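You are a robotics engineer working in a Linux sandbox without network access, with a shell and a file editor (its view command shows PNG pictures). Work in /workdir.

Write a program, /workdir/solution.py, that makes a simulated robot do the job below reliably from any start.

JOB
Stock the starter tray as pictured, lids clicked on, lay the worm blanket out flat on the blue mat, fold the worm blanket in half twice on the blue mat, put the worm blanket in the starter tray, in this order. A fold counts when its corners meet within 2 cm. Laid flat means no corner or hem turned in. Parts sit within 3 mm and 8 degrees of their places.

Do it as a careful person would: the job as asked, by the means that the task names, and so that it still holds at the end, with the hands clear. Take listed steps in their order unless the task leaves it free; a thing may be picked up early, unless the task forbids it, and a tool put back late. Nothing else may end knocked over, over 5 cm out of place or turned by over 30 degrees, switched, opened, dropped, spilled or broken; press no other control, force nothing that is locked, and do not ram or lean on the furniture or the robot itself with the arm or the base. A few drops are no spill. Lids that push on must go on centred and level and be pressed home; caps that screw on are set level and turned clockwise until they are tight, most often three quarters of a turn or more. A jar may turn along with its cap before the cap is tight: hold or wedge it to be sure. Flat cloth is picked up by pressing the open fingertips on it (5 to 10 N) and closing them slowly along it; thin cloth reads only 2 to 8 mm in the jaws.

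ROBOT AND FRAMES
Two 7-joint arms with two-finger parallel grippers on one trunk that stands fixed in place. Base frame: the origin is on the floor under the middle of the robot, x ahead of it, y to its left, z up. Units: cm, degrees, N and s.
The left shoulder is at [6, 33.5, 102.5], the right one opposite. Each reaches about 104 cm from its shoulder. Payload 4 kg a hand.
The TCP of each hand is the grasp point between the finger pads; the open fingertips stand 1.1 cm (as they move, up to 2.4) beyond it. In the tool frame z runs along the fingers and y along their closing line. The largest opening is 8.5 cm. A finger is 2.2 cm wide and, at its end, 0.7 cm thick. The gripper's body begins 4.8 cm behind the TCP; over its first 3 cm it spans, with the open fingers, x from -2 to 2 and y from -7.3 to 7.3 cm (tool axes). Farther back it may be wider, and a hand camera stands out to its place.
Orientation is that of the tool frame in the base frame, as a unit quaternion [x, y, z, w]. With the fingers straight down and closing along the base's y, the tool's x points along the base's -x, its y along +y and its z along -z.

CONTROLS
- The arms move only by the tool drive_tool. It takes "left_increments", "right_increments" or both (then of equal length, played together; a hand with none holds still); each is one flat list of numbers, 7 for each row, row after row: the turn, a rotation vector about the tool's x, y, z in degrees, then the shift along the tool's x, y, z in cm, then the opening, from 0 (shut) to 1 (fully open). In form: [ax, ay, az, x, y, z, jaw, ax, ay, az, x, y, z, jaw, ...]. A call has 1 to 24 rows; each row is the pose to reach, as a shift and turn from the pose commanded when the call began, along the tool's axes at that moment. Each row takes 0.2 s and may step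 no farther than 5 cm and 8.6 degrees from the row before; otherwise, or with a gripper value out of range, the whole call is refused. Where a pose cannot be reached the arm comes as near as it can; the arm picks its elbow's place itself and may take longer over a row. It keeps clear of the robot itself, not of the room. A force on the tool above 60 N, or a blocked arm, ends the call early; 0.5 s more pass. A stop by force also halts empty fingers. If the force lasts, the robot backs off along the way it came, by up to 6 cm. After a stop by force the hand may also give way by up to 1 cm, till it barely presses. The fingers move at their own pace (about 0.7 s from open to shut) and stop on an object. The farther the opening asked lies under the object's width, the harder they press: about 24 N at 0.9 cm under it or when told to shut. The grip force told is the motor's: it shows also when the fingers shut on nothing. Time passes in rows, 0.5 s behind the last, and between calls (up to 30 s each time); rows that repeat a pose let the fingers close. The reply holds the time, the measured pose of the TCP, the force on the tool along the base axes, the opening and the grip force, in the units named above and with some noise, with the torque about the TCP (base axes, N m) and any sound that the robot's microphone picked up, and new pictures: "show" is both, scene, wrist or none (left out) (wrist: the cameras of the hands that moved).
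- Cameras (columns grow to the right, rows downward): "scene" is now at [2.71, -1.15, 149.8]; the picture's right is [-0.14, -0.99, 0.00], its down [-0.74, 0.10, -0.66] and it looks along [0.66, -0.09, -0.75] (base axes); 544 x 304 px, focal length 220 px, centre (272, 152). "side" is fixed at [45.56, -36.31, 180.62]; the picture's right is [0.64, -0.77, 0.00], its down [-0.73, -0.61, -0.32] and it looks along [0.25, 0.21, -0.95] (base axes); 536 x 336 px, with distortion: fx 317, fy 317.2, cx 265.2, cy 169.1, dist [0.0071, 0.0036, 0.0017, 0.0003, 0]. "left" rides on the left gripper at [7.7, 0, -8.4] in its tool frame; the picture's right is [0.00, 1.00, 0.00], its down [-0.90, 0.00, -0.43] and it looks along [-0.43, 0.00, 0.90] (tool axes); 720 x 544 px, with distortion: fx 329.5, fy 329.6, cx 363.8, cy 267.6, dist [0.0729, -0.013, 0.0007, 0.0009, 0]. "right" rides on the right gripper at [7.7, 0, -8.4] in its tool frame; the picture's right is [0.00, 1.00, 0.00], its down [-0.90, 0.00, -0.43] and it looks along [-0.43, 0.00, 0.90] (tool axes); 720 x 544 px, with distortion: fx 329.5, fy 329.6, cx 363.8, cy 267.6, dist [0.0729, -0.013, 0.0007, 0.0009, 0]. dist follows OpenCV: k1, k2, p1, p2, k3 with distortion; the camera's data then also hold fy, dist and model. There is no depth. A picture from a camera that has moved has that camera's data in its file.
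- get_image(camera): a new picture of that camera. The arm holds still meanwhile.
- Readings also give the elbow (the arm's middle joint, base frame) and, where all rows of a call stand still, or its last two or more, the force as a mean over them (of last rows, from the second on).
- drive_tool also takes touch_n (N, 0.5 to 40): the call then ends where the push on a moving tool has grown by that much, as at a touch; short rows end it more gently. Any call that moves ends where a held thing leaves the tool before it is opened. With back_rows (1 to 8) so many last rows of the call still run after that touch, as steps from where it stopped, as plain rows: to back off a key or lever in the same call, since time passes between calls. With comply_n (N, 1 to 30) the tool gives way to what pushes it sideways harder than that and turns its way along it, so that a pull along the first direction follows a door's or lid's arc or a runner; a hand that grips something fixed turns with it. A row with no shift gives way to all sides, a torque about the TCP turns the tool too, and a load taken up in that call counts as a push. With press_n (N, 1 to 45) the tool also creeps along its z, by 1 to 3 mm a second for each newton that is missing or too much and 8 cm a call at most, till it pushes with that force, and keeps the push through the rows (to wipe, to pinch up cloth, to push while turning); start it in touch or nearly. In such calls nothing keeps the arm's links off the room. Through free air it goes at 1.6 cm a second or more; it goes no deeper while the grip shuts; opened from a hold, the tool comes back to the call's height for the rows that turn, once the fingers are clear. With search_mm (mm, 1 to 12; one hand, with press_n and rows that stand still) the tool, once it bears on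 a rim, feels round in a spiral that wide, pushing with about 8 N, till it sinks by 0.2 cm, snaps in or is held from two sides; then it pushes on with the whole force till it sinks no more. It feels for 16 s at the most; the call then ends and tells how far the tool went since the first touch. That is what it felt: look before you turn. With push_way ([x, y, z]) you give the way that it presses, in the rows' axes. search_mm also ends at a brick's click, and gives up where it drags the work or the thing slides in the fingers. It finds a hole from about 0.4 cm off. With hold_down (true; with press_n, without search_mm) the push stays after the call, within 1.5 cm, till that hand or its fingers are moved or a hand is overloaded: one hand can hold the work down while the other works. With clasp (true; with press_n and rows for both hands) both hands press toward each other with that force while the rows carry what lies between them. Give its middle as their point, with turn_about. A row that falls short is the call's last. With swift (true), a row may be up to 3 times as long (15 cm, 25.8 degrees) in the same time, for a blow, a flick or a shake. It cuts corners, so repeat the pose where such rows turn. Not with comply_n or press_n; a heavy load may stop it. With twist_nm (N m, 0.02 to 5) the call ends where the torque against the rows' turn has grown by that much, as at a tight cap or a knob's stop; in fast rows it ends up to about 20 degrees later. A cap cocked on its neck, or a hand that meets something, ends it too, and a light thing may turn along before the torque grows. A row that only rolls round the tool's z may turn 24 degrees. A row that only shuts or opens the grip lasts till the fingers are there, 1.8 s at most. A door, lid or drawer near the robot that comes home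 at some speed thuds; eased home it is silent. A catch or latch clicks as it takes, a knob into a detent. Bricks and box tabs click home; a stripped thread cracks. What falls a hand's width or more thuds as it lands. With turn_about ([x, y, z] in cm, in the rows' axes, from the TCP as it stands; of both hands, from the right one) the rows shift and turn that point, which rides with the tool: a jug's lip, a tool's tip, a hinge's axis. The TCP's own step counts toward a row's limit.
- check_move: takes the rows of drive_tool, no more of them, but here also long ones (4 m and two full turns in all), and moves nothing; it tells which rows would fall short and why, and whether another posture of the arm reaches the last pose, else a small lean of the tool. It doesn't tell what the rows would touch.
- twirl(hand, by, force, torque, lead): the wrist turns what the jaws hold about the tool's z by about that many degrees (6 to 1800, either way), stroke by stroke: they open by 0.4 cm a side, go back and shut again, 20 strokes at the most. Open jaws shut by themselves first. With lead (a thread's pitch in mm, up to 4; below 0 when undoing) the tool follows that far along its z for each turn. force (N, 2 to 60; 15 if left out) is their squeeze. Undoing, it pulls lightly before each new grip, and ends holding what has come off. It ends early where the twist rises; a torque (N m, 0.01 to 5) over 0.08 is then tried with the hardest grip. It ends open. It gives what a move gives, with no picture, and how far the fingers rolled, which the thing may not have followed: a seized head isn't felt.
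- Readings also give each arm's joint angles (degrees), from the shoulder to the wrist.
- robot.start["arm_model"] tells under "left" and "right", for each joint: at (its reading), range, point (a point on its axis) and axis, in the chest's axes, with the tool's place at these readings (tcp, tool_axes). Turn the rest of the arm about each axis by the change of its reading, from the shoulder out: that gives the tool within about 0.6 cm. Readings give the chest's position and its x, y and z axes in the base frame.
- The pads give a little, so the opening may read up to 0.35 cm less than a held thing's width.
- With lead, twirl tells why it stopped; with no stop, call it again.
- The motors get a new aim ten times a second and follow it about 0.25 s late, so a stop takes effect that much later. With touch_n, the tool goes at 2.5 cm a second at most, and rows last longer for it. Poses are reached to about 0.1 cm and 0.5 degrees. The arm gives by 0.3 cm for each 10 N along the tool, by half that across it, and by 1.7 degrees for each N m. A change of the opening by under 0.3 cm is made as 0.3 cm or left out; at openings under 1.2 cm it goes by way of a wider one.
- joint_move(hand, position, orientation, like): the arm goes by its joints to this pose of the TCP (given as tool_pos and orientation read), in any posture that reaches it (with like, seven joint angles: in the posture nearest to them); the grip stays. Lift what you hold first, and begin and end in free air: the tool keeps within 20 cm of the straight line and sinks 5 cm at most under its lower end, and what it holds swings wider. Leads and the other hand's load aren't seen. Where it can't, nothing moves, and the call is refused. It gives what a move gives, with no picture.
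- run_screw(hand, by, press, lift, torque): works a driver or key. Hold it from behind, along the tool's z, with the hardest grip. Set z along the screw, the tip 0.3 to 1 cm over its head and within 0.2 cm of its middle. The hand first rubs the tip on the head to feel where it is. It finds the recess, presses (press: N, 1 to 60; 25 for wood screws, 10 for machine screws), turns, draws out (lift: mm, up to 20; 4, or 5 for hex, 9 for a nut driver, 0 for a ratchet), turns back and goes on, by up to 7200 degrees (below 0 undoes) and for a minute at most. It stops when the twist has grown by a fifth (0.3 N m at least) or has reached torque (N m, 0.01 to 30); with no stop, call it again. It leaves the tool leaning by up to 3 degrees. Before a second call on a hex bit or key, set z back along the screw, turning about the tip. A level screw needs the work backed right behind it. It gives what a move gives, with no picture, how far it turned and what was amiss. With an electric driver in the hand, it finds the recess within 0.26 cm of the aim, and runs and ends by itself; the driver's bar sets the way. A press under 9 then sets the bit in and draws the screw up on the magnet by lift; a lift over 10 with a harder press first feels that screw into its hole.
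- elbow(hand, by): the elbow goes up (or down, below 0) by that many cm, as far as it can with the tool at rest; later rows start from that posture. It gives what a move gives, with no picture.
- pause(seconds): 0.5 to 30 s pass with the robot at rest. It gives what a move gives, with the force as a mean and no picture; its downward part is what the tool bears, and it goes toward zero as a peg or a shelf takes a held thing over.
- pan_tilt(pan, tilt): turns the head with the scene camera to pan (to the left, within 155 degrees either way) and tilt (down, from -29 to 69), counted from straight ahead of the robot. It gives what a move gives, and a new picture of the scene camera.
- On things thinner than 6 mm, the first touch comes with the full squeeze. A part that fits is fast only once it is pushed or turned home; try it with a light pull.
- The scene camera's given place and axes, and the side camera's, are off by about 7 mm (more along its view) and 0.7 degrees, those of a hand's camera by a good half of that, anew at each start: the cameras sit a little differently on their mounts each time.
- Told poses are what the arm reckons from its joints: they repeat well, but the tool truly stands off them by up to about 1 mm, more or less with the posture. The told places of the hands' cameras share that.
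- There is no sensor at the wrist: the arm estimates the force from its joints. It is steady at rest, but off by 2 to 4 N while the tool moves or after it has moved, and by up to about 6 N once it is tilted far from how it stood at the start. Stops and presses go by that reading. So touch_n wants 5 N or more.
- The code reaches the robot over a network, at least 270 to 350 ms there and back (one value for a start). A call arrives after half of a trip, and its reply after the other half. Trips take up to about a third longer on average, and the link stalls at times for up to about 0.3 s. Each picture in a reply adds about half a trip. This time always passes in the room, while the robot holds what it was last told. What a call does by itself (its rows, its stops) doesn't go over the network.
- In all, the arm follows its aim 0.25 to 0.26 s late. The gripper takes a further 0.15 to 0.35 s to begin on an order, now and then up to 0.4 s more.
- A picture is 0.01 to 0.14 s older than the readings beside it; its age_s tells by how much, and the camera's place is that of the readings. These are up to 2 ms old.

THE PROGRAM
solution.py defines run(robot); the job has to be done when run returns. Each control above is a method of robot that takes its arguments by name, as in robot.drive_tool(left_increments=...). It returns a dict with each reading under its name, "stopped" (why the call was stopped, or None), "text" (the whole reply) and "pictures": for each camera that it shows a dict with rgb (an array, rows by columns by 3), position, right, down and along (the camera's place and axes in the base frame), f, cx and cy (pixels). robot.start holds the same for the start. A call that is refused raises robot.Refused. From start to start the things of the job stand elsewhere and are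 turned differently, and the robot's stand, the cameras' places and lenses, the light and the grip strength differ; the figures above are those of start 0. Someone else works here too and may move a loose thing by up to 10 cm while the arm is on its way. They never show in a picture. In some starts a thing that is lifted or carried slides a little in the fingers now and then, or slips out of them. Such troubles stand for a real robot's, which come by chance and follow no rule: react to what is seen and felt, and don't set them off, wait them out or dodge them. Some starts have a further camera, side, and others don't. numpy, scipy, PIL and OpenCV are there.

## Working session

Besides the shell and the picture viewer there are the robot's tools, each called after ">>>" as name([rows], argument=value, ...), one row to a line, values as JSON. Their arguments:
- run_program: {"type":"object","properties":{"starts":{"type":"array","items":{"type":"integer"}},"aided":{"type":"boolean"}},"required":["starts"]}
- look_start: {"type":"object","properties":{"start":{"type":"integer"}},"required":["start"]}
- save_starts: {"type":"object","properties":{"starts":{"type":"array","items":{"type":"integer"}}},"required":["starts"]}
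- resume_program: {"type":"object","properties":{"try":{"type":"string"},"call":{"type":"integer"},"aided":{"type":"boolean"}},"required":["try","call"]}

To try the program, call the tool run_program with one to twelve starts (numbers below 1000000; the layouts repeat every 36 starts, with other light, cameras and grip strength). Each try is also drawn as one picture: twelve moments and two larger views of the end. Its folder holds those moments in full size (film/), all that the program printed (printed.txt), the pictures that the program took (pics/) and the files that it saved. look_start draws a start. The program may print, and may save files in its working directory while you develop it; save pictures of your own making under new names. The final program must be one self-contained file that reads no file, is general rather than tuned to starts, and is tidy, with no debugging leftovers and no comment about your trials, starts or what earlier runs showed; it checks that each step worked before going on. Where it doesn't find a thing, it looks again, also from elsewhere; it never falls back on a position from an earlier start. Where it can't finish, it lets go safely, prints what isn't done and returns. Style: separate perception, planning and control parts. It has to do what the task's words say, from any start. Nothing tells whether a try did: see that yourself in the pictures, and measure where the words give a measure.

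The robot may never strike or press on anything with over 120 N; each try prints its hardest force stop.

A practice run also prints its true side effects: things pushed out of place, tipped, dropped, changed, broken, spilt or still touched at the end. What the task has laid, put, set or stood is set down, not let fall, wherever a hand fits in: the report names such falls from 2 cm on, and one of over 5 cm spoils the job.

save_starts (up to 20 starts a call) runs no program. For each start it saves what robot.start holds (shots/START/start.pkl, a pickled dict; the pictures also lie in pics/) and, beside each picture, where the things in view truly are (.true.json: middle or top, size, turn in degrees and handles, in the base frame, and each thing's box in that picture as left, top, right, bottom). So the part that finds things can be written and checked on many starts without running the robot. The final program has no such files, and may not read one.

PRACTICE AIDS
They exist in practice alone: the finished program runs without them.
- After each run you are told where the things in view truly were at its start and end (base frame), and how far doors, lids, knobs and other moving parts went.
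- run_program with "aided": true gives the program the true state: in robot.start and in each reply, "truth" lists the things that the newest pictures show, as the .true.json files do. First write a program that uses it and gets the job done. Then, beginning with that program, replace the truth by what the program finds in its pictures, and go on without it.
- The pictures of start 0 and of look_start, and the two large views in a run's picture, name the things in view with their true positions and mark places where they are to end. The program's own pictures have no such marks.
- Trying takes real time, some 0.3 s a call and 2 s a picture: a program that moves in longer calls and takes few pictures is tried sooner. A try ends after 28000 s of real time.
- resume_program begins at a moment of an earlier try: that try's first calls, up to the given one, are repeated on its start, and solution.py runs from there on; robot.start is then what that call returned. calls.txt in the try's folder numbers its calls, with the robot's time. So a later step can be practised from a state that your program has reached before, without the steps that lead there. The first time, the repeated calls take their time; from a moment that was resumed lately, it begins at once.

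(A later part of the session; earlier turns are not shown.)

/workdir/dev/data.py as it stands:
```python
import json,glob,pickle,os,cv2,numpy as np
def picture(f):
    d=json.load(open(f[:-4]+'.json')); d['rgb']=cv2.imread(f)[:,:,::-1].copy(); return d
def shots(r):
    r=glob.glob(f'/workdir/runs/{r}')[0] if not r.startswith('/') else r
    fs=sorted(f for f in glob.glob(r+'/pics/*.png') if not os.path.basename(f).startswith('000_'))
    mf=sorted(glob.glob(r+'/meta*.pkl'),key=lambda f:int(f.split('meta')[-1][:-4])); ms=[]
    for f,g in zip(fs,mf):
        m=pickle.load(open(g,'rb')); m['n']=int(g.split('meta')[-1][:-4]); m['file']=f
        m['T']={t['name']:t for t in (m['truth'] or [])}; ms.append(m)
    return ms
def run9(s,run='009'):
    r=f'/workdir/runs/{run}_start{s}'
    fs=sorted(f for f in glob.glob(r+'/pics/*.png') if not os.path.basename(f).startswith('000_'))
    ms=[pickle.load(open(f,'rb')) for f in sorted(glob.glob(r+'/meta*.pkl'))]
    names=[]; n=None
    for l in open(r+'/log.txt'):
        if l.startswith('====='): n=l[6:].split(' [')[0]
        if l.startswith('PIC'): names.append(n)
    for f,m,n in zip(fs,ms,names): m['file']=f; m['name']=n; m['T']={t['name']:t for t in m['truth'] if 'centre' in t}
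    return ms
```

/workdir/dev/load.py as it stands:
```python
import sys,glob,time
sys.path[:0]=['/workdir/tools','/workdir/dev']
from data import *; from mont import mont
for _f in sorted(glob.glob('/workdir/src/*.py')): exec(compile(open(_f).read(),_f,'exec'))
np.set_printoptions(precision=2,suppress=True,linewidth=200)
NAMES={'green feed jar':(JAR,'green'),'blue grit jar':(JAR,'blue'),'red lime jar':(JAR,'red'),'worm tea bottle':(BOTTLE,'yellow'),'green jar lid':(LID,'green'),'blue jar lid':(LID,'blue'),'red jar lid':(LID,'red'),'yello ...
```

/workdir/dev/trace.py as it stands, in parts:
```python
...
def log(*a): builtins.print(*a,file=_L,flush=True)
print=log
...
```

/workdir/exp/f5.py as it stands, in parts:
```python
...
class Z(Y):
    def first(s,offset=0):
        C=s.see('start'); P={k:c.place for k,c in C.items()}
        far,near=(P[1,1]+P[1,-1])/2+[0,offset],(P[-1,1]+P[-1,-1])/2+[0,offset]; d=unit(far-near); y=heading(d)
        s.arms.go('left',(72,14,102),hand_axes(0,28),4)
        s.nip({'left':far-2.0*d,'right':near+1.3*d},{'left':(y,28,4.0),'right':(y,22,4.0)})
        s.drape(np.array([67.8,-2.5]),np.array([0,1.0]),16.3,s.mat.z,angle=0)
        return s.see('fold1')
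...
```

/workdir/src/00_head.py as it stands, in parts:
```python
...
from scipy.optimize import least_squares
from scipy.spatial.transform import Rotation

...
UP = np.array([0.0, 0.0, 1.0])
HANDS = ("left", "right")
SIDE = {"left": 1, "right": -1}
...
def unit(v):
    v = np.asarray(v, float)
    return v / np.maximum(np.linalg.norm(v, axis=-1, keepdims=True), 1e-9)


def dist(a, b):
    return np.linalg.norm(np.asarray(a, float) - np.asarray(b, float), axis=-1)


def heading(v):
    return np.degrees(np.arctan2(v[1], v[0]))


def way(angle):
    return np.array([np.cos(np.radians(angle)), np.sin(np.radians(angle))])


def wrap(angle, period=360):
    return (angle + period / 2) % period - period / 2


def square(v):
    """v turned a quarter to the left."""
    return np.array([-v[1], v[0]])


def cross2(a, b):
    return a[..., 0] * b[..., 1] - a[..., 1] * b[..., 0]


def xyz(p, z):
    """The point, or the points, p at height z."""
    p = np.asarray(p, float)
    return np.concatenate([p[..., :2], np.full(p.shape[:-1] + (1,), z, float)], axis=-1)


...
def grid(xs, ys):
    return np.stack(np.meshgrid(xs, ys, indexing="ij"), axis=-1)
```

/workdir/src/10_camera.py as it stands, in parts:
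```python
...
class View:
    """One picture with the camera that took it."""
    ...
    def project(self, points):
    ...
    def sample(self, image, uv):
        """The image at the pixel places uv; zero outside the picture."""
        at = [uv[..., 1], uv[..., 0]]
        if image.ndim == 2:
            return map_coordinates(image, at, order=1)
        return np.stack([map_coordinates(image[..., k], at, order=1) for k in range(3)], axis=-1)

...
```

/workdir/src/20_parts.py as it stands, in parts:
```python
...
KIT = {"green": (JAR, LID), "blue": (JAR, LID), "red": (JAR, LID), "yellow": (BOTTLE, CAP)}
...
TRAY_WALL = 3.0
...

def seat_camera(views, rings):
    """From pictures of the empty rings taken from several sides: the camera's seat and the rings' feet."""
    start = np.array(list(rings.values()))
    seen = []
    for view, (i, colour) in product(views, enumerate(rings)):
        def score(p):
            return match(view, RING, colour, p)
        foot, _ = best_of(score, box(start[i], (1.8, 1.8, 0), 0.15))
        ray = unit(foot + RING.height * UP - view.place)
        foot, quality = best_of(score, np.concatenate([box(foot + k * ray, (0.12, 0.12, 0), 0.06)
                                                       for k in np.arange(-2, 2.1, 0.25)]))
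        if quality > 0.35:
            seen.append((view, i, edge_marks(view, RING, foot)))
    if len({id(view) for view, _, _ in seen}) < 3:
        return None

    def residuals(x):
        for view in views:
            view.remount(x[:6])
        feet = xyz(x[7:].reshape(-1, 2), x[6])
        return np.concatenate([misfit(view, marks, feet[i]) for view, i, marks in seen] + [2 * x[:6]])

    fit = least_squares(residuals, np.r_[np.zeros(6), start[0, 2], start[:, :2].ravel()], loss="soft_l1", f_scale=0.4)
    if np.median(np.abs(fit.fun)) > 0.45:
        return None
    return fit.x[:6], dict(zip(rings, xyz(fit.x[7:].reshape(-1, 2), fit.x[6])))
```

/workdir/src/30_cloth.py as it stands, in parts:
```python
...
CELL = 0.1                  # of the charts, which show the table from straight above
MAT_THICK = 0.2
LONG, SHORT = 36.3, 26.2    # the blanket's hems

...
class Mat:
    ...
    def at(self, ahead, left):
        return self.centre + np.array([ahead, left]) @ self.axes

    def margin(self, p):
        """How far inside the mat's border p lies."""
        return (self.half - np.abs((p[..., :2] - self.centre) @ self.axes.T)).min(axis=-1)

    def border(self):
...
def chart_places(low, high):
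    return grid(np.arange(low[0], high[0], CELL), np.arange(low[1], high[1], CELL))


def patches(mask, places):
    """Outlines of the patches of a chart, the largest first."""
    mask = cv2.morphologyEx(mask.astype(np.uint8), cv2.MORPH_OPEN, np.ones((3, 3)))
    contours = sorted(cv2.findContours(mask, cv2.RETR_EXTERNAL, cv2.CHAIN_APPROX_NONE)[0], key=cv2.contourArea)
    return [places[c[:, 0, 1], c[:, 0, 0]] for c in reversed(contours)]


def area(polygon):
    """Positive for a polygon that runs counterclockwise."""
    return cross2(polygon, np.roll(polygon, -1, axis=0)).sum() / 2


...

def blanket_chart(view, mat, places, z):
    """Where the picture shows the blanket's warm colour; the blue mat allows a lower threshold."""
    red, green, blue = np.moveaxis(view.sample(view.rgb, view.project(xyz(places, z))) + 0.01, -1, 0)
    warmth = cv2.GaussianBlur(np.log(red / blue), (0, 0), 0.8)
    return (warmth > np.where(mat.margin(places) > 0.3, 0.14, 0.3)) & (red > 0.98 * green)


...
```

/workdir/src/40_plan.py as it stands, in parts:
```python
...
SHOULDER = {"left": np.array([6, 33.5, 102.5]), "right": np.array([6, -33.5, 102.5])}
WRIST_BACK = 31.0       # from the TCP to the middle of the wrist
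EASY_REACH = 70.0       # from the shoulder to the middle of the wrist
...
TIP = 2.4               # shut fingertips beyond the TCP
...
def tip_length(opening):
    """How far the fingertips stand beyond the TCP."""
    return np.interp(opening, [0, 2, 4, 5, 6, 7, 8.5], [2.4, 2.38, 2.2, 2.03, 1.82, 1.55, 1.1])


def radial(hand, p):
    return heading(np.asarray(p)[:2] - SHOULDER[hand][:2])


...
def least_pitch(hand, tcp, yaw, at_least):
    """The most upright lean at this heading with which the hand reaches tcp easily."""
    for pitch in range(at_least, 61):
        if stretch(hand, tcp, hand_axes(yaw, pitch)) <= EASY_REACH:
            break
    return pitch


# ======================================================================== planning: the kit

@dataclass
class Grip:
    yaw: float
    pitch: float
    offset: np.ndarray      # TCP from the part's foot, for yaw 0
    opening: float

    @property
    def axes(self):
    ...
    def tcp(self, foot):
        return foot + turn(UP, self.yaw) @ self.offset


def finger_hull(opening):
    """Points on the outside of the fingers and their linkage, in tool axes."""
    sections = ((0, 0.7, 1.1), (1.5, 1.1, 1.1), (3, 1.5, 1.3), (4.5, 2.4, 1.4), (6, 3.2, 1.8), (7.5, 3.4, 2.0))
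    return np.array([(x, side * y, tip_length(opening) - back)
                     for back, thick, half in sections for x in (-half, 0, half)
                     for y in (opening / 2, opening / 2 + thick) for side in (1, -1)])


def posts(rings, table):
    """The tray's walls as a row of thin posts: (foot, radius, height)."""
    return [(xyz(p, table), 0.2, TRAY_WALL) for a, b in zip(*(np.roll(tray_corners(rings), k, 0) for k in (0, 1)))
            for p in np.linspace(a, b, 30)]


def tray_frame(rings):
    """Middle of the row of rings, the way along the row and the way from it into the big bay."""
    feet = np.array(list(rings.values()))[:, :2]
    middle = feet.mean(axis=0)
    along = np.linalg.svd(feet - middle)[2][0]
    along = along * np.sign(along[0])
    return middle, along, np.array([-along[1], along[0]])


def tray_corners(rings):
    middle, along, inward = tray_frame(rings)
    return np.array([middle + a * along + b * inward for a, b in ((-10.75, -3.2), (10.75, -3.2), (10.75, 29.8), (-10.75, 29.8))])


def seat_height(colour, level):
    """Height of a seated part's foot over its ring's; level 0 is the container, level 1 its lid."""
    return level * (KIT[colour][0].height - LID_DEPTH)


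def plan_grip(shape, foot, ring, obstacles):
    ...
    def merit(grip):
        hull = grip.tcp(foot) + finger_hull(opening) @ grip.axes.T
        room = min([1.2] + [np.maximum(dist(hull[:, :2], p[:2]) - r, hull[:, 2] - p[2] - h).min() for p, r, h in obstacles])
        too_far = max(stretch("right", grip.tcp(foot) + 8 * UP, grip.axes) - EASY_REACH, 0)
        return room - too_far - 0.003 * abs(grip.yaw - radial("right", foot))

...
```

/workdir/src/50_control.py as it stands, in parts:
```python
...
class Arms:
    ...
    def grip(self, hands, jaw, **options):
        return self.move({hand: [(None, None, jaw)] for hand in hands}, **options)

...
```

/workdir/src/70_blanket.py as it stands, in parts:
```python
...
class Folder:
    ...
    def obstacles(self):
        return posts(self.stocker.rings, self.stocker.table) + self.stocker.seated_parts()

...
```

View /workdir/v/b.png

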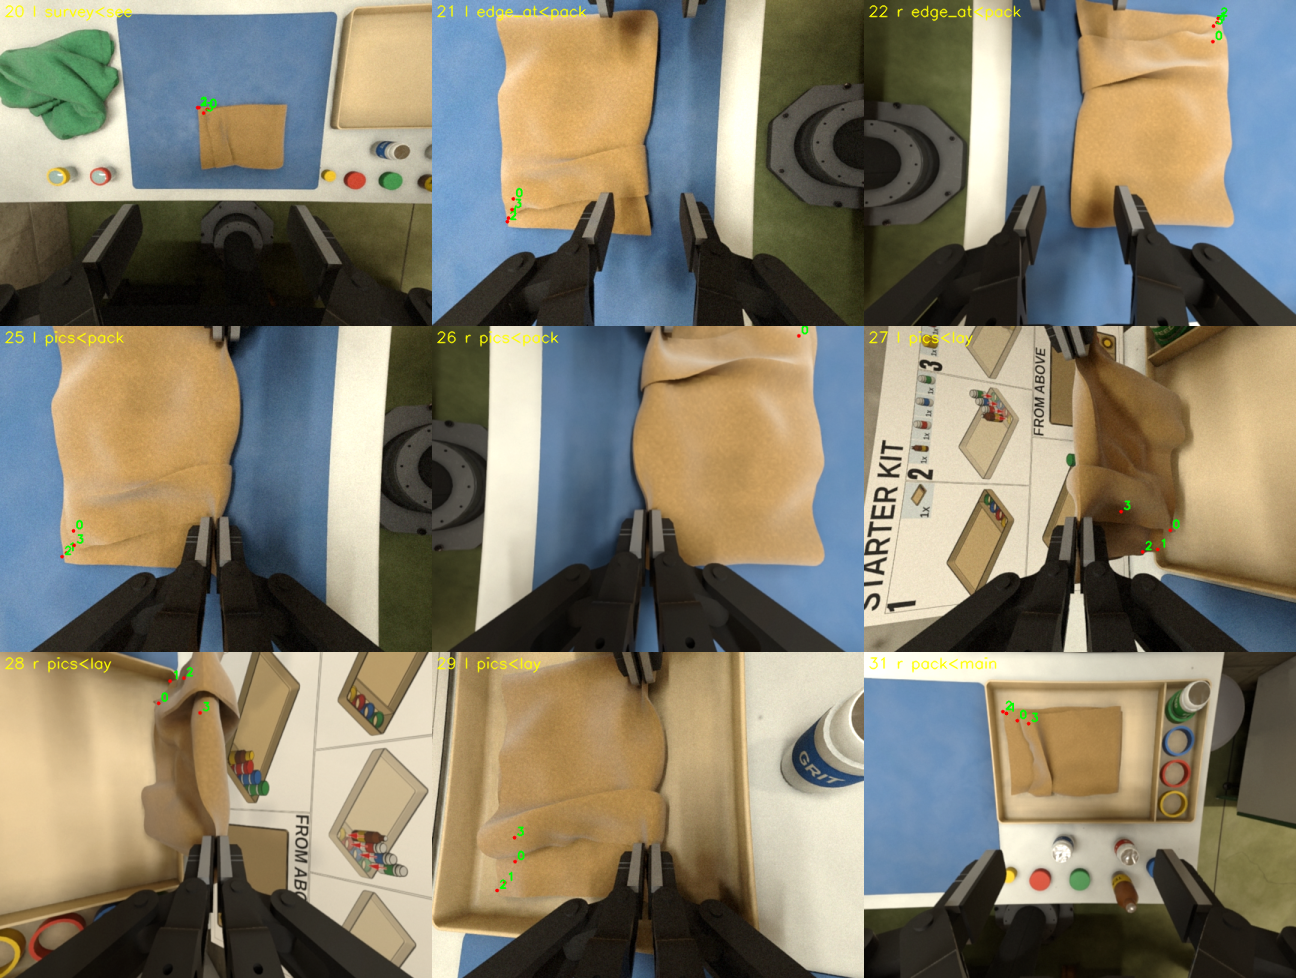

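```bash
cd /workdir && mkdir -p old && cp -r src old/src_023 && python - <<'E'
import re
s=open('src/00_head.py').read()
s=s.replace("from scipy.spatial.transform import Rotation","from scipy.spatial import ConvexHull\nfrom scipy.spatial.transform import Rotation")
open('src/00_head.py','w').write(s)

# tray geometry belongs with perception
p=open('src/40_plan.py').read()
a=p.index("def tray_frame(rings):"); b=p.index("def seat_height(")
p=p[:a]+p[b:]
p=p.replace('''def finger_hull(opening):
    """Points on the outside of the fingers and their linkage, in tool axes."""
    sections = ((0, 0.7, 1.1), (1.5, 1.1, 1.1), (3, 1.5, 1.3), (4.5, 2.4, 1.4), (6, 3.2, 1.8), (7.5, 3.4, 2.0))
    return np.array([(x, side * y, tip_length(opening) - back)
                     for back, thick, half in sections for x in (-half, 0, half)
                     for y in (opening / 2, opening / 2 + thick) for side in (1, -1)])


''','')
p=p.replace('''    return pitch


# ====''','''    return pitch


def clearance(tcp, axes, opening, obstacles):
    """Room between the fingers, with their linkage, and obstacles given as (foot, radius, height)."""
    sections = ((0, 0.7, 1.1), (1.5, 1.1, 1.1), (3, 1.5, 1.3), (4.5, 2.4, 1.4), (6, 3.2, 1.8), (7.5, 3.4, 2.0))
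    hull = tcp + np.array([(x, side * y, tip_length(opening) - back)
                           for back, thick, half in sections for x in (-half, 0, half)
                           for y in (opening / 2, opening / 2 + thick) for side in (1, -1)]) @ axes.T
    return min(np.maximum(dist(hull[:, :2], p[:2]) - r, hull[:, 2] - p[2] - h).min() for p, r, h in obstacles)


# ====''')
p=p.replace('''        hull = grip.tcp(foot) + finger_hull(opening) @ grip.axes.T
        room = min([1.2] + [np.maximum(dist(hull[:, :2], p[:2]) - r, hull[:, 2] - p[2] - h).min() for p, r, h in obstacles])
''','''        room = min(clearance(grip.tcp(foot), grip.axes, opening, obstacles), 1.2)
''')
p=p.replace('''    """The tray's walls as a row of thin posts: (foot, radius, height)."""
    return [(xyz(p, table), 0.2, TRAY_WALL) for a, b in zip(*(np.roll(tray_corners(rings), k, 0) for k in (0, 1)))
            for p in np.linspace(a, b, 30)]''','''    """The tray's walls as a row of thin obstacles."""
    corners = tray_corners(rings)
    return [(xyz(p, table), 0.2, TRAY_WALL)
            for a, b in zip(corners, np.roll(corners, 1, axis=0)) for p in np.linspace(a, b, 30)]''')
open('src/40_plan.py','w').write(p)

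q=open('src/20_parts.py').read()
q=q.replace('''def seat_camera(views, rings):''','''def tray_frame(rings):
    """Middle of the row of rings, the way along the row and the way from it into the big bay."""
    feet = np.array(list(rings.values()))[:, :2]
    middle = feet.mean(axis=0)
    along = np.linalg.svd(feet - middle)[2][0]
    along = along * np.sign(along[0])
    return middle, along, square(along)


def tray_corners(rings):
    middle, along, inward = tray_frame(rings)
    return middle + np.array([(-10.75, -3.2), (10.75, -3.2), (10.75, 29.8), (-10.75, 29.8)]) @ [along, inward]


def seat_camera(views, rings):''')
open('src/20_parts.py','w').write(q)

c=open('src/30_cloth.py').read()
c=c.replace("LONG, SHORT = 36.3, 26.2    # the blanket's hems","LONG, SHORT = 37.2, 27.2    # the blanket's hems")
c=c[:c.index("def blanket_chart(")]
c=c.replace('''    def margin(self, p):
        """How far inside the mat's border p lies."""
        return (self.half - np.abs((p[..., :2] - self.centre) @ self.axes.T)).min(axis=-1)
''','''    def local(self, p):
        """How far ahead of the middle and to the left of it p lies."""
        return (p[..., :2] - self.centre) @ self.axes.T

    def margin(self, p):
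        """How far inside the mat's border p lies."""
        return (self.half - np.abs(self.local(p))).min(axis=-1)
''')
c=c.replace('''def patches(mask, places):
    """Outlines of the patches of a chart, the largest first."""
    mask = cv2.morphologyEx(mask.astype(np.uint8), cv2.MORPH_OPEN, np.ones((3, 3)))''','''def patches(mask, places, thinnest=3):
    """Outlines of the patches of a chart, the largest first; thinnest is in cells."""
    mask = cv2.morphologyEx(mask.astype(np.uint8), cv2.MORPH_OPEN, np.ones((thinnest, thinnest)))''')
c+='''def warmth(view, places, z):
    """How much redder than blue the picture is at these places; greenish things count as cold."""
    red, green, blue = np.moveaxis(view.sample(view.rgb, view.project(xyz(places, z))) + 0.01, -1, 0)
    return cv2.GaussianBlur(np.log(red / blue), (0, 0), 0.8) * (red > 0.98 * green)


class BlanketFinder:
    """Finds the blanket by its warm colour. The tray is of a like colour and is looked into apart."""

    def __init__(self, mat, rings):
        self.mat = mat
        self.rings = rings

    def chart(self, view, places):
        """At which of the places the blanket lies; the blue mat allows a lower threshold."""
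        z = self.mat.z + 0.3
        foot = tray_corners(self.rings)
        rim = xyz(foot, z + TRAY_WALL) - view.place
        hidden = ConvexHull(np.concatenate([foot, (view.place + rim * (z - view.place[2]) / rim[:, 2:])[:, :2]]))
        clear = (places @ hidden.equations[:, :2].T + hidden.equations[:, 2] > 0.5).any(axis=-1)
        return clear & (warmth(view, places, z) > np.where(self.mat.margin(places) > 0.3, 0.14, 0.3))

    def outline(self, view):
        """The outline on and about the mat, or None."""
        mat = self.mat
        places = chart_places(mat.centre - mat.half - (3, 12), mat.centre + mat.half + (3, 8))
        found = patches(self.chart(view, places), places)
        return Outline(found[0]) if found and abs(area(found[0])) > 40 else None

    def packet(self, view):
        """The outline in the tray's big bay, or None."""
        middle, along, inward = tray_frame(self.rings)
        places = middle + chart_places((-9.8, 4.0), (9.8, 28.8)) @ [along, inward]
        warm = np.clip(200 * warmth(view, places, self.mat.z + 0.8), 0, 255).astype(np.uint8)
        mask = cv2.threshold(warm, 0, 1, cv2.THRESH_OTSU)[1] > 0
        found = patches(mask, places, 15)
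        distinct = found and not mask.all() and np.median(warm[mask]) - np.median(warm[~mask]) > 30
        return Outline(found[0]) if distinct and abs(area(found[0])) > 60 else None

    def edge(self, view, place, inward):
        """Where the edge near place really is, looking along inward; None if there is none."""
        depths = np.arange(2.5, -2.5, -0.02)
        lines = place + grid(depths, np.linspace(-1, 1, 21)) @ [inward, square(inward)]
        end = int(np.median(self.chart(view, lines).argmin(axis=0)))
        return place + depths[end] * inward if end else None

    def tip(self, view, place, inward):
        """The outermost point near place, or else the edge there; None if there is neither."""
        places = chart_places(place - 4, place + 4)
        for ring in patches(self.chart(view, places), places)[:1]:
            out = (place - ring) @ inward - 0.25 * np.abs(cross2(ring - place, inward))
            tip = ring[out > out.max() - 0.2].mean(axis=0) - 0.1 * inward
            if dist(tip, place) < 2.2:
                return tip
        return self.edge(view, place, inward)

    def breadth(self, view, place, inward):
        """From end to end along the edge at place, a little inside it."""
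        runs = np.arange(-17, 17, CELL)
        lines = place + grid(np.arange(2.5, 4, CELL), runs) @ [inward, square(inward)]
        covered = runs[self.chart(view, lines).mean(axis=0) > 0.5]
        return np.ptp(covered) if len(covered) else 0.0


@dataclass
class Corner:
    place: np.ndarray
    inward: np.ndarray      # halfway between its two edges
    flaw: float             # 0 for a sharp right angle with straight edges
    index: int              # along the outline


class Outline:
    """The blanket from above: points running counterclockwise, one CELL apart."""

    def __init__(self, contour):
        ring = cv2.approxPolyDP(contour.astype(np.float32), 0.9 * CELL, True)[:, 0].astype(float)
        ring = ring if area(ring) > 0 else ring[::-1]
        ring = np.concatenate([ring, ring[:1]])
        run = np.r_[0, np.cumsum(dist(ring[1:], ring[:-1]))]
        steps = np.arange(0, run[-1], CELL)
        self.points = np.stack([np.interp(steps, run, ring[:, k]) for k in (0, 1)], axis=-1)
        self.centre = self.points.mean(axis=0)

    def stretch(self, start, stop):
        """The points from one index to another, counterclockwise."""
        count = len(self.points)
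        return self.points[np.arange(start, start + (stop - start) % count + 1) % count]

    def corner(self, index):
        place = self.points[index]
        edges, feet, wobble = [], [], 0
        for part in (self.stretch(index + 8, index + 55), self.stretch(index - 55, index - 8)):
            foot = part.mean(axis=0)
            edge = np.linalg.svd(part - foot, full_matrices=False)[2][0]
            edges.append(edge * np.sign(edge @ (foot - place)))
            feet.append(foot)
            wobble = max(wobble, np.abs(cross2(part - foot, edge)).max())
        inward = unit(square(edges[0]) - square(edges[1]) + edges[0] + edges[1])
        blunt = max(cross2(edges[0], place - feet[0]), 0) + max(cross2(place - feet[1], edges[1]), 0)
        angle = (heading(edges[1]) - heading(edges[0])) % 360
        return Corner(place, inward, abs(angle - 90) / 15 + wobble / 0.25 + blunt / 0.3, index)

    def corners(self):
        """All that sticks out at less than 130 degrees, in order along the outline."""
        back, on = (np.roll(self.points, k, axis=0) - self.points for k in (25, -25))
        angles = np.degrees(np.arctan2(cross2(on, back), (on * back).sum(axis=-1))) % 360
        kept = []
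        for index in np.argsort(angles):
            if angles[index] < 130 and all(dist(self.points[index], self.points[k]) > 3 for k in kept):
                kept.append(index)
        return [self.corner(index) for index in sorted(kept)]

    def outermost(self, angle):
        return self.corner((self.points @ way(angle)).argmax())

    def inside(self):
        """Places well inside the outline, and how deep each lies."""
        places = chart_places(self.points.min(axis=0), self.points.max(axis=0))[::20, ::20].reshape(-1, 2)
        depths = [cv2.pointPolygonTest(self.points.astype(np.float32), tuple(place), True) for place in places]
        return [(place, depth) for place, depth in zip(places, depths) if depth > 1.5]

    def bulge(self, a, b):
        """How far the outline strays from the straight line between two corners."""
        return np.abs(cross2(self.stretch(a.index, b.index) - a.place, unit(b.place - a.place))).max()


class Sheet:
    """An outline taken as a rectangle that lies about square to the robot."""

    def __init__(self, outline):
        self.outline = outline
        self.angle = wrap(cv2.minAreaRect(outline.points.astype(np.float32))[2], 90)
        self.corners = [replace(outline.outermost(angle), inward=-way(angle))
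                        for angle in self.angle + np.arange(45, 360, 90)]
        self.places = np.array([corner.place for corner in self.corners])
        self.far_left, self.near_left, self.near_right, self.far_right = self.corners
        self.left, self.near, self.right, self.far = (self.places + np.roll(self.places, -1, axis=0)) / 2

    def misfit(self, depth, width):
        """By how much it differs from a rectangle of that size."""
        sides = dist(self.places, np.roll(self.places, -1, axis=0)) - [depth, width, depth, width]
        skew = np.ptp(dist(self.places[:2], self.places[2:]))
        bulges = [self.outline.bulge(self.corners[k - 1], self.corners[k]) for k in range(4)]
        return max(*np.abs(sides), skew / 2, *bulges)

'''
open('src/30_cloth.py','w').write(c)
E
cat > src/45_plan_cloth.py <<'E'
# ======================================================================== planning: the blanket

TOE = np.array([-1.1, 0, TIP])      # the edge of the leaning fingertips that touches first, in tool axes
LEAN = 20                           # of the fingers, wherever the reach allows it


def toe_axes(hand, toe, yaw, pitch, roll=0, level=True):
    """The tool axes nearest to yaw, pitch and roll that keep the toe in easy reach, and how far off they are.

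    Roll points the fingers away from the robot. A level hand turns rather than rolls, so that both
    fingertips meet the mat; any other rolls rather than turns, so that what it holds is not twisted.
    """
    outward = wrap(radial(hand, toe) - yaw)
    give, tips = grid(np.arange(70), np.arange(66 - pitch)).reshape(-1, 2).T
    turns, rolls = max(abs(outward) - 100, 0) + give * level, give * (not level)
    angles = np.stack([yaw + np.sign(outward) * turns, np.sign(outward) * (roll + rolls), -pitch - tips], axis=-1)
    axes = Rotation.from_euler("ZXY", angles, degrees=True).as_matrix() * [1, -1, -1]
    beyond = dist(toe - axes @ (TOE + WRIST_BACK * UP), SHOULDER[hand]) - EASY_REACH
    strain = np.sqrt(turns ** 2 + rolls ** 2 + 1.5 * tips ** 2) + 50 * np.maximum(beyond, 0)
    return axes[strain.argmin()], strain.min()


def toe_pose(hand, toe, yaw, pitch=LEAN, jaw=None, roll=0, level=True):
    axes = toe_axes(hand, toe, yaw, pitch, roll, level)[0]
    return toe - axes @ [TOE[0], 0, tip_length(jaw or 0)], axes, jaw


@dataclass
class Pinch:
    """The open fingertips are pressed on the blanket and closed, so that it rises between them."""
    hand: str
    kind: str               # what lies at place: "tip", "edge", or "middle" of the blanket
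    place: np.ndarray
    inward: np.ndarray
    depth: float            # of the toe, from place along inward
    yaw: float
    pitch: float
    opening: float
    shift: float = -0.15    # of the hand along inward while the fingers close
    roll: float = 0.0
    aside: float = 0.0      # of the toe, to the left of inward

    @property
    def toe(self):
        return self.place + self.depth * self.inward + self.aside * square(self.inward)

    def pose(self, z):
        return toe_pose(self.hand, xyz(self.toe, z), self.yaw, self.pitch, self.opening, self.roll)


@dataclass
class Site:
    """Where the fingers may go down."""
    mat: Mat
    obstacles: list
    misses: list            # places where a pinch has failed

    def cost(self, pinch):
        """How awkward a pinch is; infinite where it would come near other things."""
        ahead, left = self.mat.local(pinch.toe)
        if abs(ahead + 1.2) > self.mat.half[0] or left > self.mat.half[1] + 0.5:
            return np.inf
        if clearance(*pinch.pose(self.mat.z), self.obstacles) < 0.2:
            return np.inf
        strain = toe_axes(pinch.hand, xyz(pinch.toe, self.mat.z), pinch.yaw, pinch.pitch)[1]
        return (strain / 25) ** 2 + 8 * sum(dist(pinch.place, place) < 2.5 for place in self.misses)

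    def best(self, options):
        """Of (pinch, cost of its own) options the best pinch, or None, and its whole cost."""
        costs = [self.cost(pinch) + cost for pinch, cost in options]
        return (options[np.argmin(costs)][0], min(costs)) if np.isfinite(costs).any() else (None, np.inf)


def corner_pinches(hand, corner, clean=False):
    """The two ways to take a corner: leaning into it, and out of it.

    At a clean corner the fingers stand beside the edges and push them up. Elsewhere they stand on the
    blanket, which takes only the top layer.
    """
    yaw, where = heading(corner.inward), (hand, "tip", corner.place, corner.inward)
    if clean:
        return [Pinch(*where, 0.4, yaw, 0, 5.4, shift=1.3), Pinch(*where, 1.9, yaw + 180, LEAN, 4.4)]
    return [Pinch(*where, 2.8, yaw, LEAN, 3.8), Pinch(*where, 3.2, yaw + 180, LEAN, 3.8)]


def middle_pinches(hand, outline):
    """Options for taking the blanket anywhere, the farther inside the better."""
    return [(Pinch(hand, "middle", place, way(yaw), 0, yaw, LEAN, 5.0), 30 - min(depth, 4))
            for place, depth in outline.inside() for yaw in [radial(hand, place)]]


def plan_first_pinch(outline, site):
    """For a heap: what sticks out far and looks most like a corner."""
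    reach = dist(outline.points, outline.centre).max()
    options = [(pinch, min(corner.flaw, 8) + 12 * (1 - dist(corner.place, outline.centre) / reach))
               for corner in outline.corners() for hand in HANDS for pinch in corner_pinches(hand, corner)]
    return site.best(options + middle_pinches("right", outline))[0]


def plan_tail_pinch(hand, tail, site):
    return site.best([(pinch, 0) for pinch in corner_pinches(hand, tail)])[0]


def plan_peak_pinch(outline, toe, site):
    """For the left hand: the corner of the doubled blanket that lies a long hem away from the one held at toe."""
    return site.best([(pinch, min(corner.flaw, 8) + abs(dist(corner.place, toe) - LONG + 2.5))
                      for corner in outline.corners()
                      if LONG - 7 < dist(corner.place, toe) < LONG + 1 and corner.place[0] > toe[0] + 10
                      for pinch in corner_pinches("left", corner, corner.flaw < 3)])[0]


def plan_hems(outline, site):
    """Long hems that lie open to view, the most promising first, each as (pinches, body).

    body is 1 if the blanket lies to the left of the way from the right hand to the left one, else -1.
    """
    hems = []
    for a, b in permutations([corner for corner in outline.corners() if corner.flaw < 8], 2):
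        seen, bulge = dist(a.place, b.place), outline.bulge(a, b)
        if not LONG - 6 < seen < LONG + 2 or bulge > 3.5:
            continue
        for left, right, body in ((b, a, 1), (a, b, -1)):
            best = {hand: site.best([(pinch, corner.flaw) for pinch in corner_pinches(hand, corner, corner.flaw < 5)])
                    for hand, corner in zip(HANDS, (left, right))}
            cost = sum(cost for _, cost in best.values()) + max(LONG - seen, 0) + bulge
            if abs(wrap(heading(left.place - right.place) - 70)) < 70 and cost < 25:
                hems.append((cost, {hand: pinch for hand, (pinch, _) in best.items()}, body))
    return [hem[1:] for hem in sorted(hems, key=lambda hem: hem[0])]


def plan_wipe(sheet):
    """The corners of the near or the far hem, whichever lies worse."""
    def fault(pair):
        return pair[0].flaw + pair[1].flaw + 3 * max(LONG - dist(pair[0].place, pair[1].place), 0)

    return dict(zip(HANDS, max((sheet.near_left, sheet.near_right), (sheet.far_left, sheet.far_right), key=fault)))


def plan_first_fold(sheet):
    """Pinches at the middles of the long hems. The half that is laid under takes up a little more."""
    ahead = unit(sheet.far - sheet.near)
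    far, near = (place + 0.4 * square(ahead) for place in (sheet.far, sheet.near))
    return {"left": Pinch("left", "edge", far, -ahead, 2.0, heading(ahead), 28, 4.0),
            "right": Pinch("right", "edge", near, ahead, 1.3, heading(ahead), 22, 4.0)}


def plan_second_fold(sheet):
    """Pinches at the middles of the open hems, on the left, and of the first crease."""
    across = unit(sheet.left - sheet.right)
    return {"left": Pinch("left", "edge", sheet.left, -across, 1.3, heading(-across), 28, 5.0),
            "right": Pinch("right", "edge", sheet.right, across, 1.3, heading(across), 28, 3.8)}


def plan_packet_pinches(sheet):
    """Pinches across the second crease, near its ends; the finger that stands on the packet stays put."""
    across = unit(sheet.near_left.place - sheet.near_right.place)
    return {hand: Pinch(hand, "edge", corner.place - 3.0 * SIDE[hand] * across, -square(across), -0.1,
                        heading(-SIDE[hand] * across), 26, 4.2, shift=1.7, roll=9, aside=1.2 * SIDE[hand])
            for hand, corner in zip(HANDS, (sheet.near_left, sheet.near_right))}


def plan_strip(hand, mat, height):
    """Poses that hang the blanket from one hand, and those that draw its lowest point out over the mat."""
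    def pose(left, up, yaw, pitch):
        return toe_pose(hand, xyz(mat.at(-9.5, SIDE[hand] * left - 4), mat.z + up), -SIDE[hand] * yaw, pitch)

    return [pose(-18, height + 19, 50, 40)], [pose(-16, height + 12, 50, 40), pose(3, height + 4, 70, 32),
                                              pose(22.5, height, 85, 25)]


@dataclass
class Bar:
    """The two toes with the blanket between them. The angle is that of the way from the right toe to the left."""
    middle: np.ndarray
    angle: float
    span: float

    @classmethod
    def between(cls, toes):
        across = (toes["left"] - toes["right"])[:2]
        return cls((toes["left"] + toes["right"]) / 2, heading(across), np.linalg.norm(across))

    def toe(self, hand):
        return self.middle + xyz(SIDE[hand] * self.span / 2 * way(self.angle), 0)

    def toward(self, other, share):
        return Bar(self.middle + share * (other.middle - self.middle),
                   self.angle + share * wrap(other.angle - self.angle), self.span + share * (other.span - self.span))


def bar_paths(bars, yaws, pitches):
    """Poses that take both toes from the first bar through the others; the yaws count from the bar's angle."""
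    steps = [a.toward(b, share) for a, b in zip(bars, bars[1:])
             for count in [int(max(dist(a.toe(hand), b.toe(hand)) for hand in HANDS) // 12) + 1]
             for share in np.arange(1, count + 1) / count]
    return {hand: [toe_pose(hand, bar.toe(hand), bar.angle + yaws[hand], pitch, level=False) for bar in steps]
            for hand, pitch in zip(HANDS, pitches)}


@dataclass
class Laying:
    """The blanket is lifted till it hangs free, then lowered while the hands draw it out."""
    lifting: list           # bars
    end: Bar                # on the surface, under the last place of the toes
    back: np.ndarray        # the way that the blanket trails
    course: tuple           # (way still to go, height) of the toes
    step: float
    pitches: tuple = (LEAN, LEAN)

    @property
    def lowering(self):
        return [replace(self.end, middle=self.end.middle + xyz(ahead * self.back, up)) for ahead, up in self.course]


def plan_doubling(mat, held):
    """From the diagonal: lay the blanket down doubled, with the other two corners ahead."""
    return Laying([], Bar(xyz(mat.at(-15, -3.5), mat.z), mat.angle + 90, held.span), way(mat.angle),
                  ((25, 27), (25, 22), (5, 5), (0, 1.5)), 2.4)


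def plan_spreading(mat, held, body):
    """From a long hem: lay the blanket out in the middle of the mat."""
    def bar(ahead, up):
        return Bar(xyz(mat.at(ahead - 2, 0), mat.z + up), mat.angle + 90, held.span)

    return Laying([bar(0, SHORT + 2.4)], bar(body * (SHORT / 2 - 1.2), 0), -body * way(mat.angle),
                  ((30.5, SHORT + 2.4), (30.5, SHORT - 2), (4, 3), (0, 0.6)), 2.4)


def plan_first_laying(mat, held):
    """From the middle line: lay the two halves down together, the crease on the right."""
    top = Bar(xyz(held.middle, mat.z + 18.8), held.angle, held.span + 0.2)
    return Laying([top], Bar(xyz(mat.at(-3.7, -12), mat.z), mat.angle, top.span), way(mat.angle + 90),
                  ((21.3, 18.8), (21.3, 17.2), (15.3, 14.1), (3, 2.2), (0, 0.9)), 1.8)


def plan_second_laying(mat, held):
    """From the middle line of the folded blanket: lay it down with the new crease toward the robot."""
    top = Bar(xyz(held.middle, mat.z + 13.9), held.angle, held.span + 0.2)
    end = Bar(xyz(mat.at(-11.5, mat.local(held.middle)[1]), mat.z), mat.angle + 90, top.span)
    return Laying([top], end, way(mat.angle),
                  ((20.4, 13.9), (20.4, 12.3), (17.4, 10.9), (8.4, 8.9), (2.5, 2.2), (0, 0.9)), 1.5, (28, 28))


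def plan_packing(rings, held):
    """Carry the packet over the tray's wall and lay it down in the middle of the big bay."""
    middle, along, inward = tray_frame(rings)
    floor = min(ring[2] for ring in rings.values())

    def bar(place, up):
        return Bar(xyz(place, floor + up), heading(inward), held.span + 0.2)

    lifting = [bar(held.middle[:2] + 4 * along, 16), bar(middle + 32 * inward - 4 * along, 16)]
    return Laying(lifting, bar(middle + 16.5 * inward - 4.6 * along, 0), along,
                  ((13.7, 16), (13.7, 12.1), (10.7, 10.7), (6.7, 8.7), (2.5, 2.2), (0, 1.0)), 1.5, (28, 18))

E
cat > /tmp/t1.py <<'E'
exec(open('/workdir/dev/load.py').read())
import os,re
rings={c:np.array([x,-42.8,74.43]) for c,x in zip(KIT,(85.7,80.6,75.5,70.4))}
mat=Mat(np.array([71.53,9.46]),np.array([17.94,21.42]),0.11,74.28); F=BlanketFinder(mat,rings)
def resumed(r):
    r='/workdir/runs/'+r; mf=sorted(glob.glob(r+'/meta*.pkl'),key=lambda f:int(f.split('meta')[-1][:-4]))
    fs=sorted(f for f in glob.glob(r+'/pics/*.png') if not os.path.basename(f).startswith('000_'))[-len(mf):]
    o=[]
    for f,g in zip(fs,mf):
        m=pickle.load(open(g,'rb')); m['file']=f; m['T']={t['name']:t for t in (m['truth'] or [])}; o.append(m)
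    return o
def V(m,cast=None): return View(picture(m['file']),m['mount'].get(m['cam']),cast)
def desc(sh):
    return 'sides',dist(sh.places,np.roll(sh.places,-1,0)).round(1),'skew %.1f'%np.ptp(dist(sh.places[:2],sh.places[2:])),'bulge',np.round([sh.outline.bulge(sh.corners[k-1],sh.corners[k]) for k in range(4)],1),'flaw',np.round([c.flaw for c in sh.corners],1)
def td(m):
    b=m['T']['worm blanket']; c=np.array(b['own_corners']); return b['lies_open'],b['top_z'],np.round([dist(c[i],c[j]) for i,j in((0,1),(1,2),(2,3),(3,0),(0,2),(1,3))],1)
if __name__=='__main__':
  for r in range(15,24):
    ms=resumed('0%d_start0'%r)
    for m in ms:
        if m['who'].startswith('survey'):
            sh=Sheet(F.outline(V(m))); print(r,*desc(sh),'|',*td(m))
    m=ms[-1]; p=F.packet(V(m)); print(r,'packet',m['who'],p and desc(Sheet(p)))
E
python /tmp/t1.py
```

```text
Traceback (most recent call last):
  File "/tmp/t1.py", line 23, in <module>
    m=ms[-1]; p=F.packet(V(m)); print(r,'packet',m['who'],p and desc(Sheet(p)))
      ~~^^^^
IndexError: list index out of range
```

```bash
cd /workdir && sed -i 's/range(15,24)/range(16,24)/' /tmp/t1.py && python /tmp/t1.py; cat > /tmp/t2.py <<'E'
exec(open('/tmp/t1.py').read().split("if __name__")[0])
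for s in range(12):
    log=open(f'/workdir/runs/014_start{s}/log.txt').read()
    for m in shots(f'014_start{s}'):
        if m['who'].startswith('survey') and m['cam']=='left' and 'worm blanket' in m['T'] and m['T']['worm blanket']['lies_open']>0.8:
            o=F.outline(V(m)); sh=Sheet(o); print(s,m['n'],'mis %.1f'%sh.misfit(SHORT,LONG),*desc(sh),'|',*td(m))
E
python /tmp/t2.py
```

```text
16 sides [25.  35.8 25.7 36.9] skew 1.6 bulge [1.5 1.6 0.5 0.4] flaw [2.3 4.4 1.5 1.6] | 0.92 76.0 [36.  25.3 37.2 25.2 45.9 43.1]
16 sides [25.1 18.2 25.7 18.4] skew 2.6 bulge [0.4 1.5 0.2 0.5] flaw [2.  3.9 1.2 2.1] | 0.46 78.1 [ 4.7 21.6  1.3 25.3 24.7 22.4]
16 sides [24.9 18.3 25.8 18.4] skew 2.6 bulge [0.3 1.4 0.3 0.5] flaw [2.2 4.3 1.3 1.9] | 0.46 77.8 [ 4.6 21.7  1.3 25.3 24.7 22.4]
16 sides [11.8 18.1 10.7 17.6] skew 1.1 bulge [0.5 0.3 0.2 0.3] flaw [3.9 1.3 2.  1.4] | 0.21 77.8 [4.3 3.3 1.  4.4 4.6 2.5]
16 packet carry:1458<main<run ('sides', array([10.4, 14.8, 10.5, 18. ]), 'skew 1.5', 'bulge', array([1.4, 0.8, 0.9, 1. ]), 'flaw', array([5.1, 3.2, 4.2, 4.6]))
17 sides [25.  35.7 25.8 36.8] skew 1.7 bulge [1.5 1.6 0.6 0.3] flaw [2.3 4.7 1.5 1.6] | 0.92 76.0 [36.  25.3 37.2 25.2 45.9 43.1]
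17 sides [25.3 15.7 26.2 16.1] skew 3.0 bulge [0.3 1.2 0.2 0.9] flaw [3.  1.9 1.2 1.7] | 0.42 78.1 [ 3.8 24.   4.3 25.5 24.8 25. ]
17 sides [15.3 16.1 10.  16.1] skew 2.4 bulge [1.2 0.8 2.  0.5] flaw [2.  5.9 1.6 3.5] | 0.19 78.5 [ 4.1  4.5 17.  15.9  3.4 13.8]
17 packet carry:1458<main<run ('sides', array([12.7, 14.8,  9.9, 15.7]), 'skew 1.0', 'bulge', array([1.1, 1.1, 2.2, 0.8]), 'flaw', array([6.7, 7.8, 3. , 2.6]))
18 sides [25.  35.8 25.8 36.8] skew 1.8 bulge [1.4 1.7 0.5 0.3] flaw [2.2 4.7 1.5 1.1] | 0.92 76.0 [36.  25.3 37.2 25.2 45.9 43.1]
18 sides [28.  16.6 26.8 17.8] skew 2.4 bulge [0.3 0.7 1.  0.6] flaw [3.2 0.7 6.3 1.1] | 0.49 76.4 [ 1.2 27.4  1.2 27.4 28.3 26.5]
18 sides [12.9 18.1 13.7 22.1] skew 3.1 bulge [6.  0.3 0.3 0.5] flaw [2.7 1.9 2.1 2.7] | 0.31 77.1 [10.1  9.8  9.6  1.2 10.3  9.4]
18 packet main:1495<run ('sides', array([ 9.6, 16.6, 14.6, 20.9]), 'skew 2.6', 'bulge', array([3. , 1.5, 3.7, 2.2]), 'flaw', array([ 9.7, 10.5,  5.7,  7.5]))
19 sides [25.  35.7 25.8 36.8] skew 1.7 bulge [1.5 1.6 0.6 0.3] flaw [2.3 4.7 1.5 1.6] | 0.92 76.0 [36.  25.3 37.2 25.2 45.9 43.1]
19 sides [28.5 17.1 27.  17.7] skew 1.1 bulge [0.2 1.1 0.2 0.8] flaw [5.6 1.6 1.5 0.4] | 0.5 76.3 [ 1.4 27.7  1.7 27.4 28.8 26.3]
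19 sides [13.2 21.3 13.  18. ] skew 2.4 bulge [0.5 0.4 1.3 0.5] flaw [0.6 2.5 5.1 3.1] | 0.27 77.6 [9.8 0.8 6.9 2.5 9.4 7.4]
19 packet pack:1498<main<run ('sides', array([11.5, 20. , 15.7, 13.4]), 'skew 1.5', 'bulge', array([0.9, 3.4, 1.4, 1.9]), 'flaw', array([11.5,  7.9, 12. ,  2.4]))
20 sides [ 8.4 26.3  9.8 27.7] skew 0.5 bulge [0.7 0.1 8.  0.2] flaw [0.6 5.4 4.1 1. ] | 0.92 76.0 [36.  25.3 37.2 25.2 45.9 43.1]
20 sides [17.4 17.8 10.7 13.9] skew 11.3 bulge [0.1 0.4 0.4 0.3] flaw [3.7 1.3 4.7 5.8] | 0.5 76.1 [ 0.9 27.4  1.6 27.1 27.9 26.7]
20 sides [15.2 16.2 12.7 18.5] skew 0.3 bulge [0.4 1.6 0.3 0.5] flaw [1.2 1.3 1.8 4. ] | 0.26 77.9 [0.9 1.  7.1 6.4 1.3 6.1]
20 packet pack:1498<main<run ('sides', array([13.7, 17.8, 12.9, 18.7]), 'skew 4.5', 'bulge', array([1.7, 1.2, 1. , 2.3]), 'flaw', array([4.1, 3.7, 5.5, 2.5]))
21 sides [25.  35.7 25.8 36.8] skew 1.7 bulge [1.5 1.5 0.6 0.3] flaw [2.7 4.9 1.5 1.2] | 0.92 76.0 [36.  25.3 37.2 25.2 45.9 43.1]
21 sides [27.6 18.5 27.4 18.2] skew 0.7 bulge [0.2 0.4 0.2 0.2] flaw [2.  0.7 1.3 1. ] | 0.51 75.5 [ 0.8 27.5  0.7 27.4 28.  26.9]
21 sides [16.  18.7 17.1 16.3] skew 1.6 bulge [0.7 0.6 0.2 1.6] flaw [6.4 1.1 0.4 1.7] | 0.29 77.2 [1.1 4.9 4.  9.3 5.6 8.8]
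21 packet pack:1539<main<run ('sides', array([17.2, 16.3, 16.2, 18.5]), 'skew 4.9', 'bulge', array([2.5, 1.5, 0.2, 0.6]), 'flaw', array([3.5, 3.8, 0.3, 2.4]))
22 sides [25.1 35.7 25.8 36.7] skew 1.9 bulge [1.4 1.6 0.5 0.3] flaw [1.9 4.6 1.4 1.1] | 0.92 76.0 [36.  25.3 37.2 25.2 45.9 43.1]
22 sides [27.1 18.3 27.1 18.6] skew 1.2 bulge [0.5 0.2 0.2 0.4] flaw [2.3 0.7 1.9 0.6] | 0.5 75.8 [ 1.1 27.5  0.8 27.2 27.8 26.9]
22 sides [13.4 18.6 13.1 18.1] skew 0.3 bulge [0.4 0.5 0.4 0.3] flaw [2.9 0.6 1.1 2.1] | 0.26 75.9 [0.2 1.1 1.2 1.8 1.2 1.8]
22 packet pack:1539<main<run ('sides', array([12.6, 17.7, 12.6, 18. ]), 'skew 0.5', 'bulge', array([3.1, 3.2, 0.8, 0.6]), 'flaw', array([6.7, 1. , 3.7, 4.4]))
23 sides [24.9 35.6 25.9 36.8] skew 1.8 bulge [1.5 1.6 0.6 0.2] flaw [2.5 4.7 1.5 1.7] | 0.92 76.0 [36.  25.3 37.2 25.2 45.9 43.1]
23 sides [27.3 18.5 27.  18.2] skew 0.6 bulge [0.1 0.5 0.1 0.4] flaw [2.1 0.6 0.9 0.4] | 0.5 75.3 [ 0.4 27.6  0.5 27.4 27.8 27.2]
23 sides [13.1 17.9 13.2 18.6] skew 0.2 bulge [0.6 0.3 0.7 0.2] flaw [1.7 2.1 3.5 1. ] | 0.25 76.7 [1.8 0.3 2.  1.4 2.1 1.8]
23 packet pack:1634<main<run ('sides', array([12.6, 18.1, 13.4, 18.2]), 'skew 0.1', 'bulge', array([11.6,  0.1,  0.7,  0.5]), 'flaw', array([14.8,  2.2,  1.7,  2.1]))
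0 247 mis 2.1 sides [25.1 36.8 25.7 36.6] skew 2.1 bulge [1.3 1.8 0.5 0.2] flaw [2.1 2.2 1.8 1.3] | 0.92 76.7 [36.4 25.5 37.2 24.9 46.  43.2]
0 254 mis 2.2 sides [25.  35.8 25.7 36.9] skew 1.7 bulge [1.5 1.6 0.5 0.3] flaw [2.4 4.6 1.5 1.5] | 0.92 76.0 [36.  25.3 37.2 25.2 45.9 43.1]
1 310 mis 1.7 sides [25.5 36.8 26.  36.4] skew 2.2 bulge [0.6 0.5 1.3 0.3] flaw [3.  4.  1.5 1.7] | 0.94 76.2 [36.3 24.7 35.9 26.3 45.6 42.7]
1 317 mis 1.3 sides [26.1 36.5 25.9 37.2] skew 2.7 bulge [0.4 0.3 1.1 0.3] flaw [2.7 3.9 1.4 1.7] | 0.95 76.2 [35.9 25.7 36.5 26.1 46.1 42.8]
4 302 mis 2.3 sides [26.  37.2 25.9 34.9] skew 0.1 bulge [1.7 0.4 0.8 0.5] flaw [4.  0.9 0.4 2. ] | 0.91 75.9 [37.7 26.5 34.6 26.4 44.9 44.7]
4 309 mis 1.9 sides [25.6 37.2 25.3 36.4] skew 0.6 bulge [1.2 0.4 0.8 1.1] flaw [3.8 1.  0.7 2.6] | 0.92 75.8 [37.7 25.7 36.5 26.1 45.7 44.8]
5 257 mis 1.8 sides [26.1 36.7 26.1 36.1] skew 0.2 bulge [0.8 0.5 1.8 1.7] flaw [1.5 0.8 6.3 2. ] | 0.92 76.3 [36.4 26.3 36.7 25.9 45.5 44.4]
5 264 mis 1.2 sides [26.  36.5 26.7 37.1] skew 1.4 bulge [0.7 0.4 0.8 0.6] flaw [1.5 0.7 3.  1.8] | 0.96 75.5 [37.3 26.3 36.3 27.1 46.6 44.4]
7 274 mis 1.9 sides [27.2 36.8 25.5 35.3] skew 3.1 bulge [0.8 1.4 1.2 1.9] flaw [6.  0.8 1.6 4.1] | 0.94 76.4 [37.4 25.3 35.1 26.2 45.9 42.9]
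7 281 mis 1.6 sides [27.4 37.1 26.9 35.6] skew 0.4 bulge [0.4 1.3 0.2 0.9] flaw [5.  1.  0.8 1.3] | 0.98 75.2 [37.6 26.8 35.7 26.5 46.1 44.5]
8 304 mis 1.3 sides [26.5 37.6 26.9 36.2] skew 1.2 bulge [1.1 1.3 1.  0.3] flaw [4.  0.9 0.7 1.1] | 0.96 75.9 [37.6 27.2 36.2 26.4 45.5 45.7]
8 311 mis 1.6 sides [25.6 37.5 26.9 36.4] skew 0.0 bulge [0.4 0.5 1.  0.3] flaw [2.3 0.8 1.1 0.9] | 0.97 75.6 [37.6 26.8 36.6 25.8 45.6 45.3]
9 300 mis 5.3 sides [21.9 36.7 24.9 35.4] skew 1.2 bulge [1.1 0.3 0.9 1.2] flaw [2.2 7.8 3.5 2. ] | 0.83 77.1 [34.2 22.8 35.  24.  40.2 43.2]
9 315 mis 5.0 sides [22.2 35.2 25.9 36.2] skew 0.1 bulge [1.7 1.9 2.2 0.7] flaw [1.9 4.8 3.4 2.7] | 0.82 77.5 [36.5 23.  33.8 26.  42.  43.5]
9 330 mis 1.9 sides [25.7 37.3 25.8 35.3] skew 0.4 bulge [1.6 0.2 0.8 0.6] flaw [0.6 1.  0.7 2.3] | 0.92 76.8 [34.  25.9 37.8 25.3 43.1 45. ]
9 337 mis 1.6 sides [25.9 37.3 25.6 35.9] skew 0.0 bulge [0.6 0.2 0.8 0.6] flaw [1.4 1.  0.8 2.3] | 0.96 76.1 [34.  25.4 37.8 25.8 44.  44. ]
11 272 mis 1.2 sides [27.4 37.  26.  36.2] skew 0.3 bulge [0.5 0.4 0.4 0.4] flaw [1.4 1.3 1.9 1.5] | 0.96 75.7 [36.3 26.2 36.6 27.8 45.6 45.1]
11 279 mis 1.4 sides [26.9 37.3 25.8 36.9] skew 0.4 bulge [0.3 0.5 1.2 0.3] flaw [1.4 1.3 2.2 1.5] | 0.99 75.6 [36.2 26.6 37.4 27.4 46.  45.3]
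```

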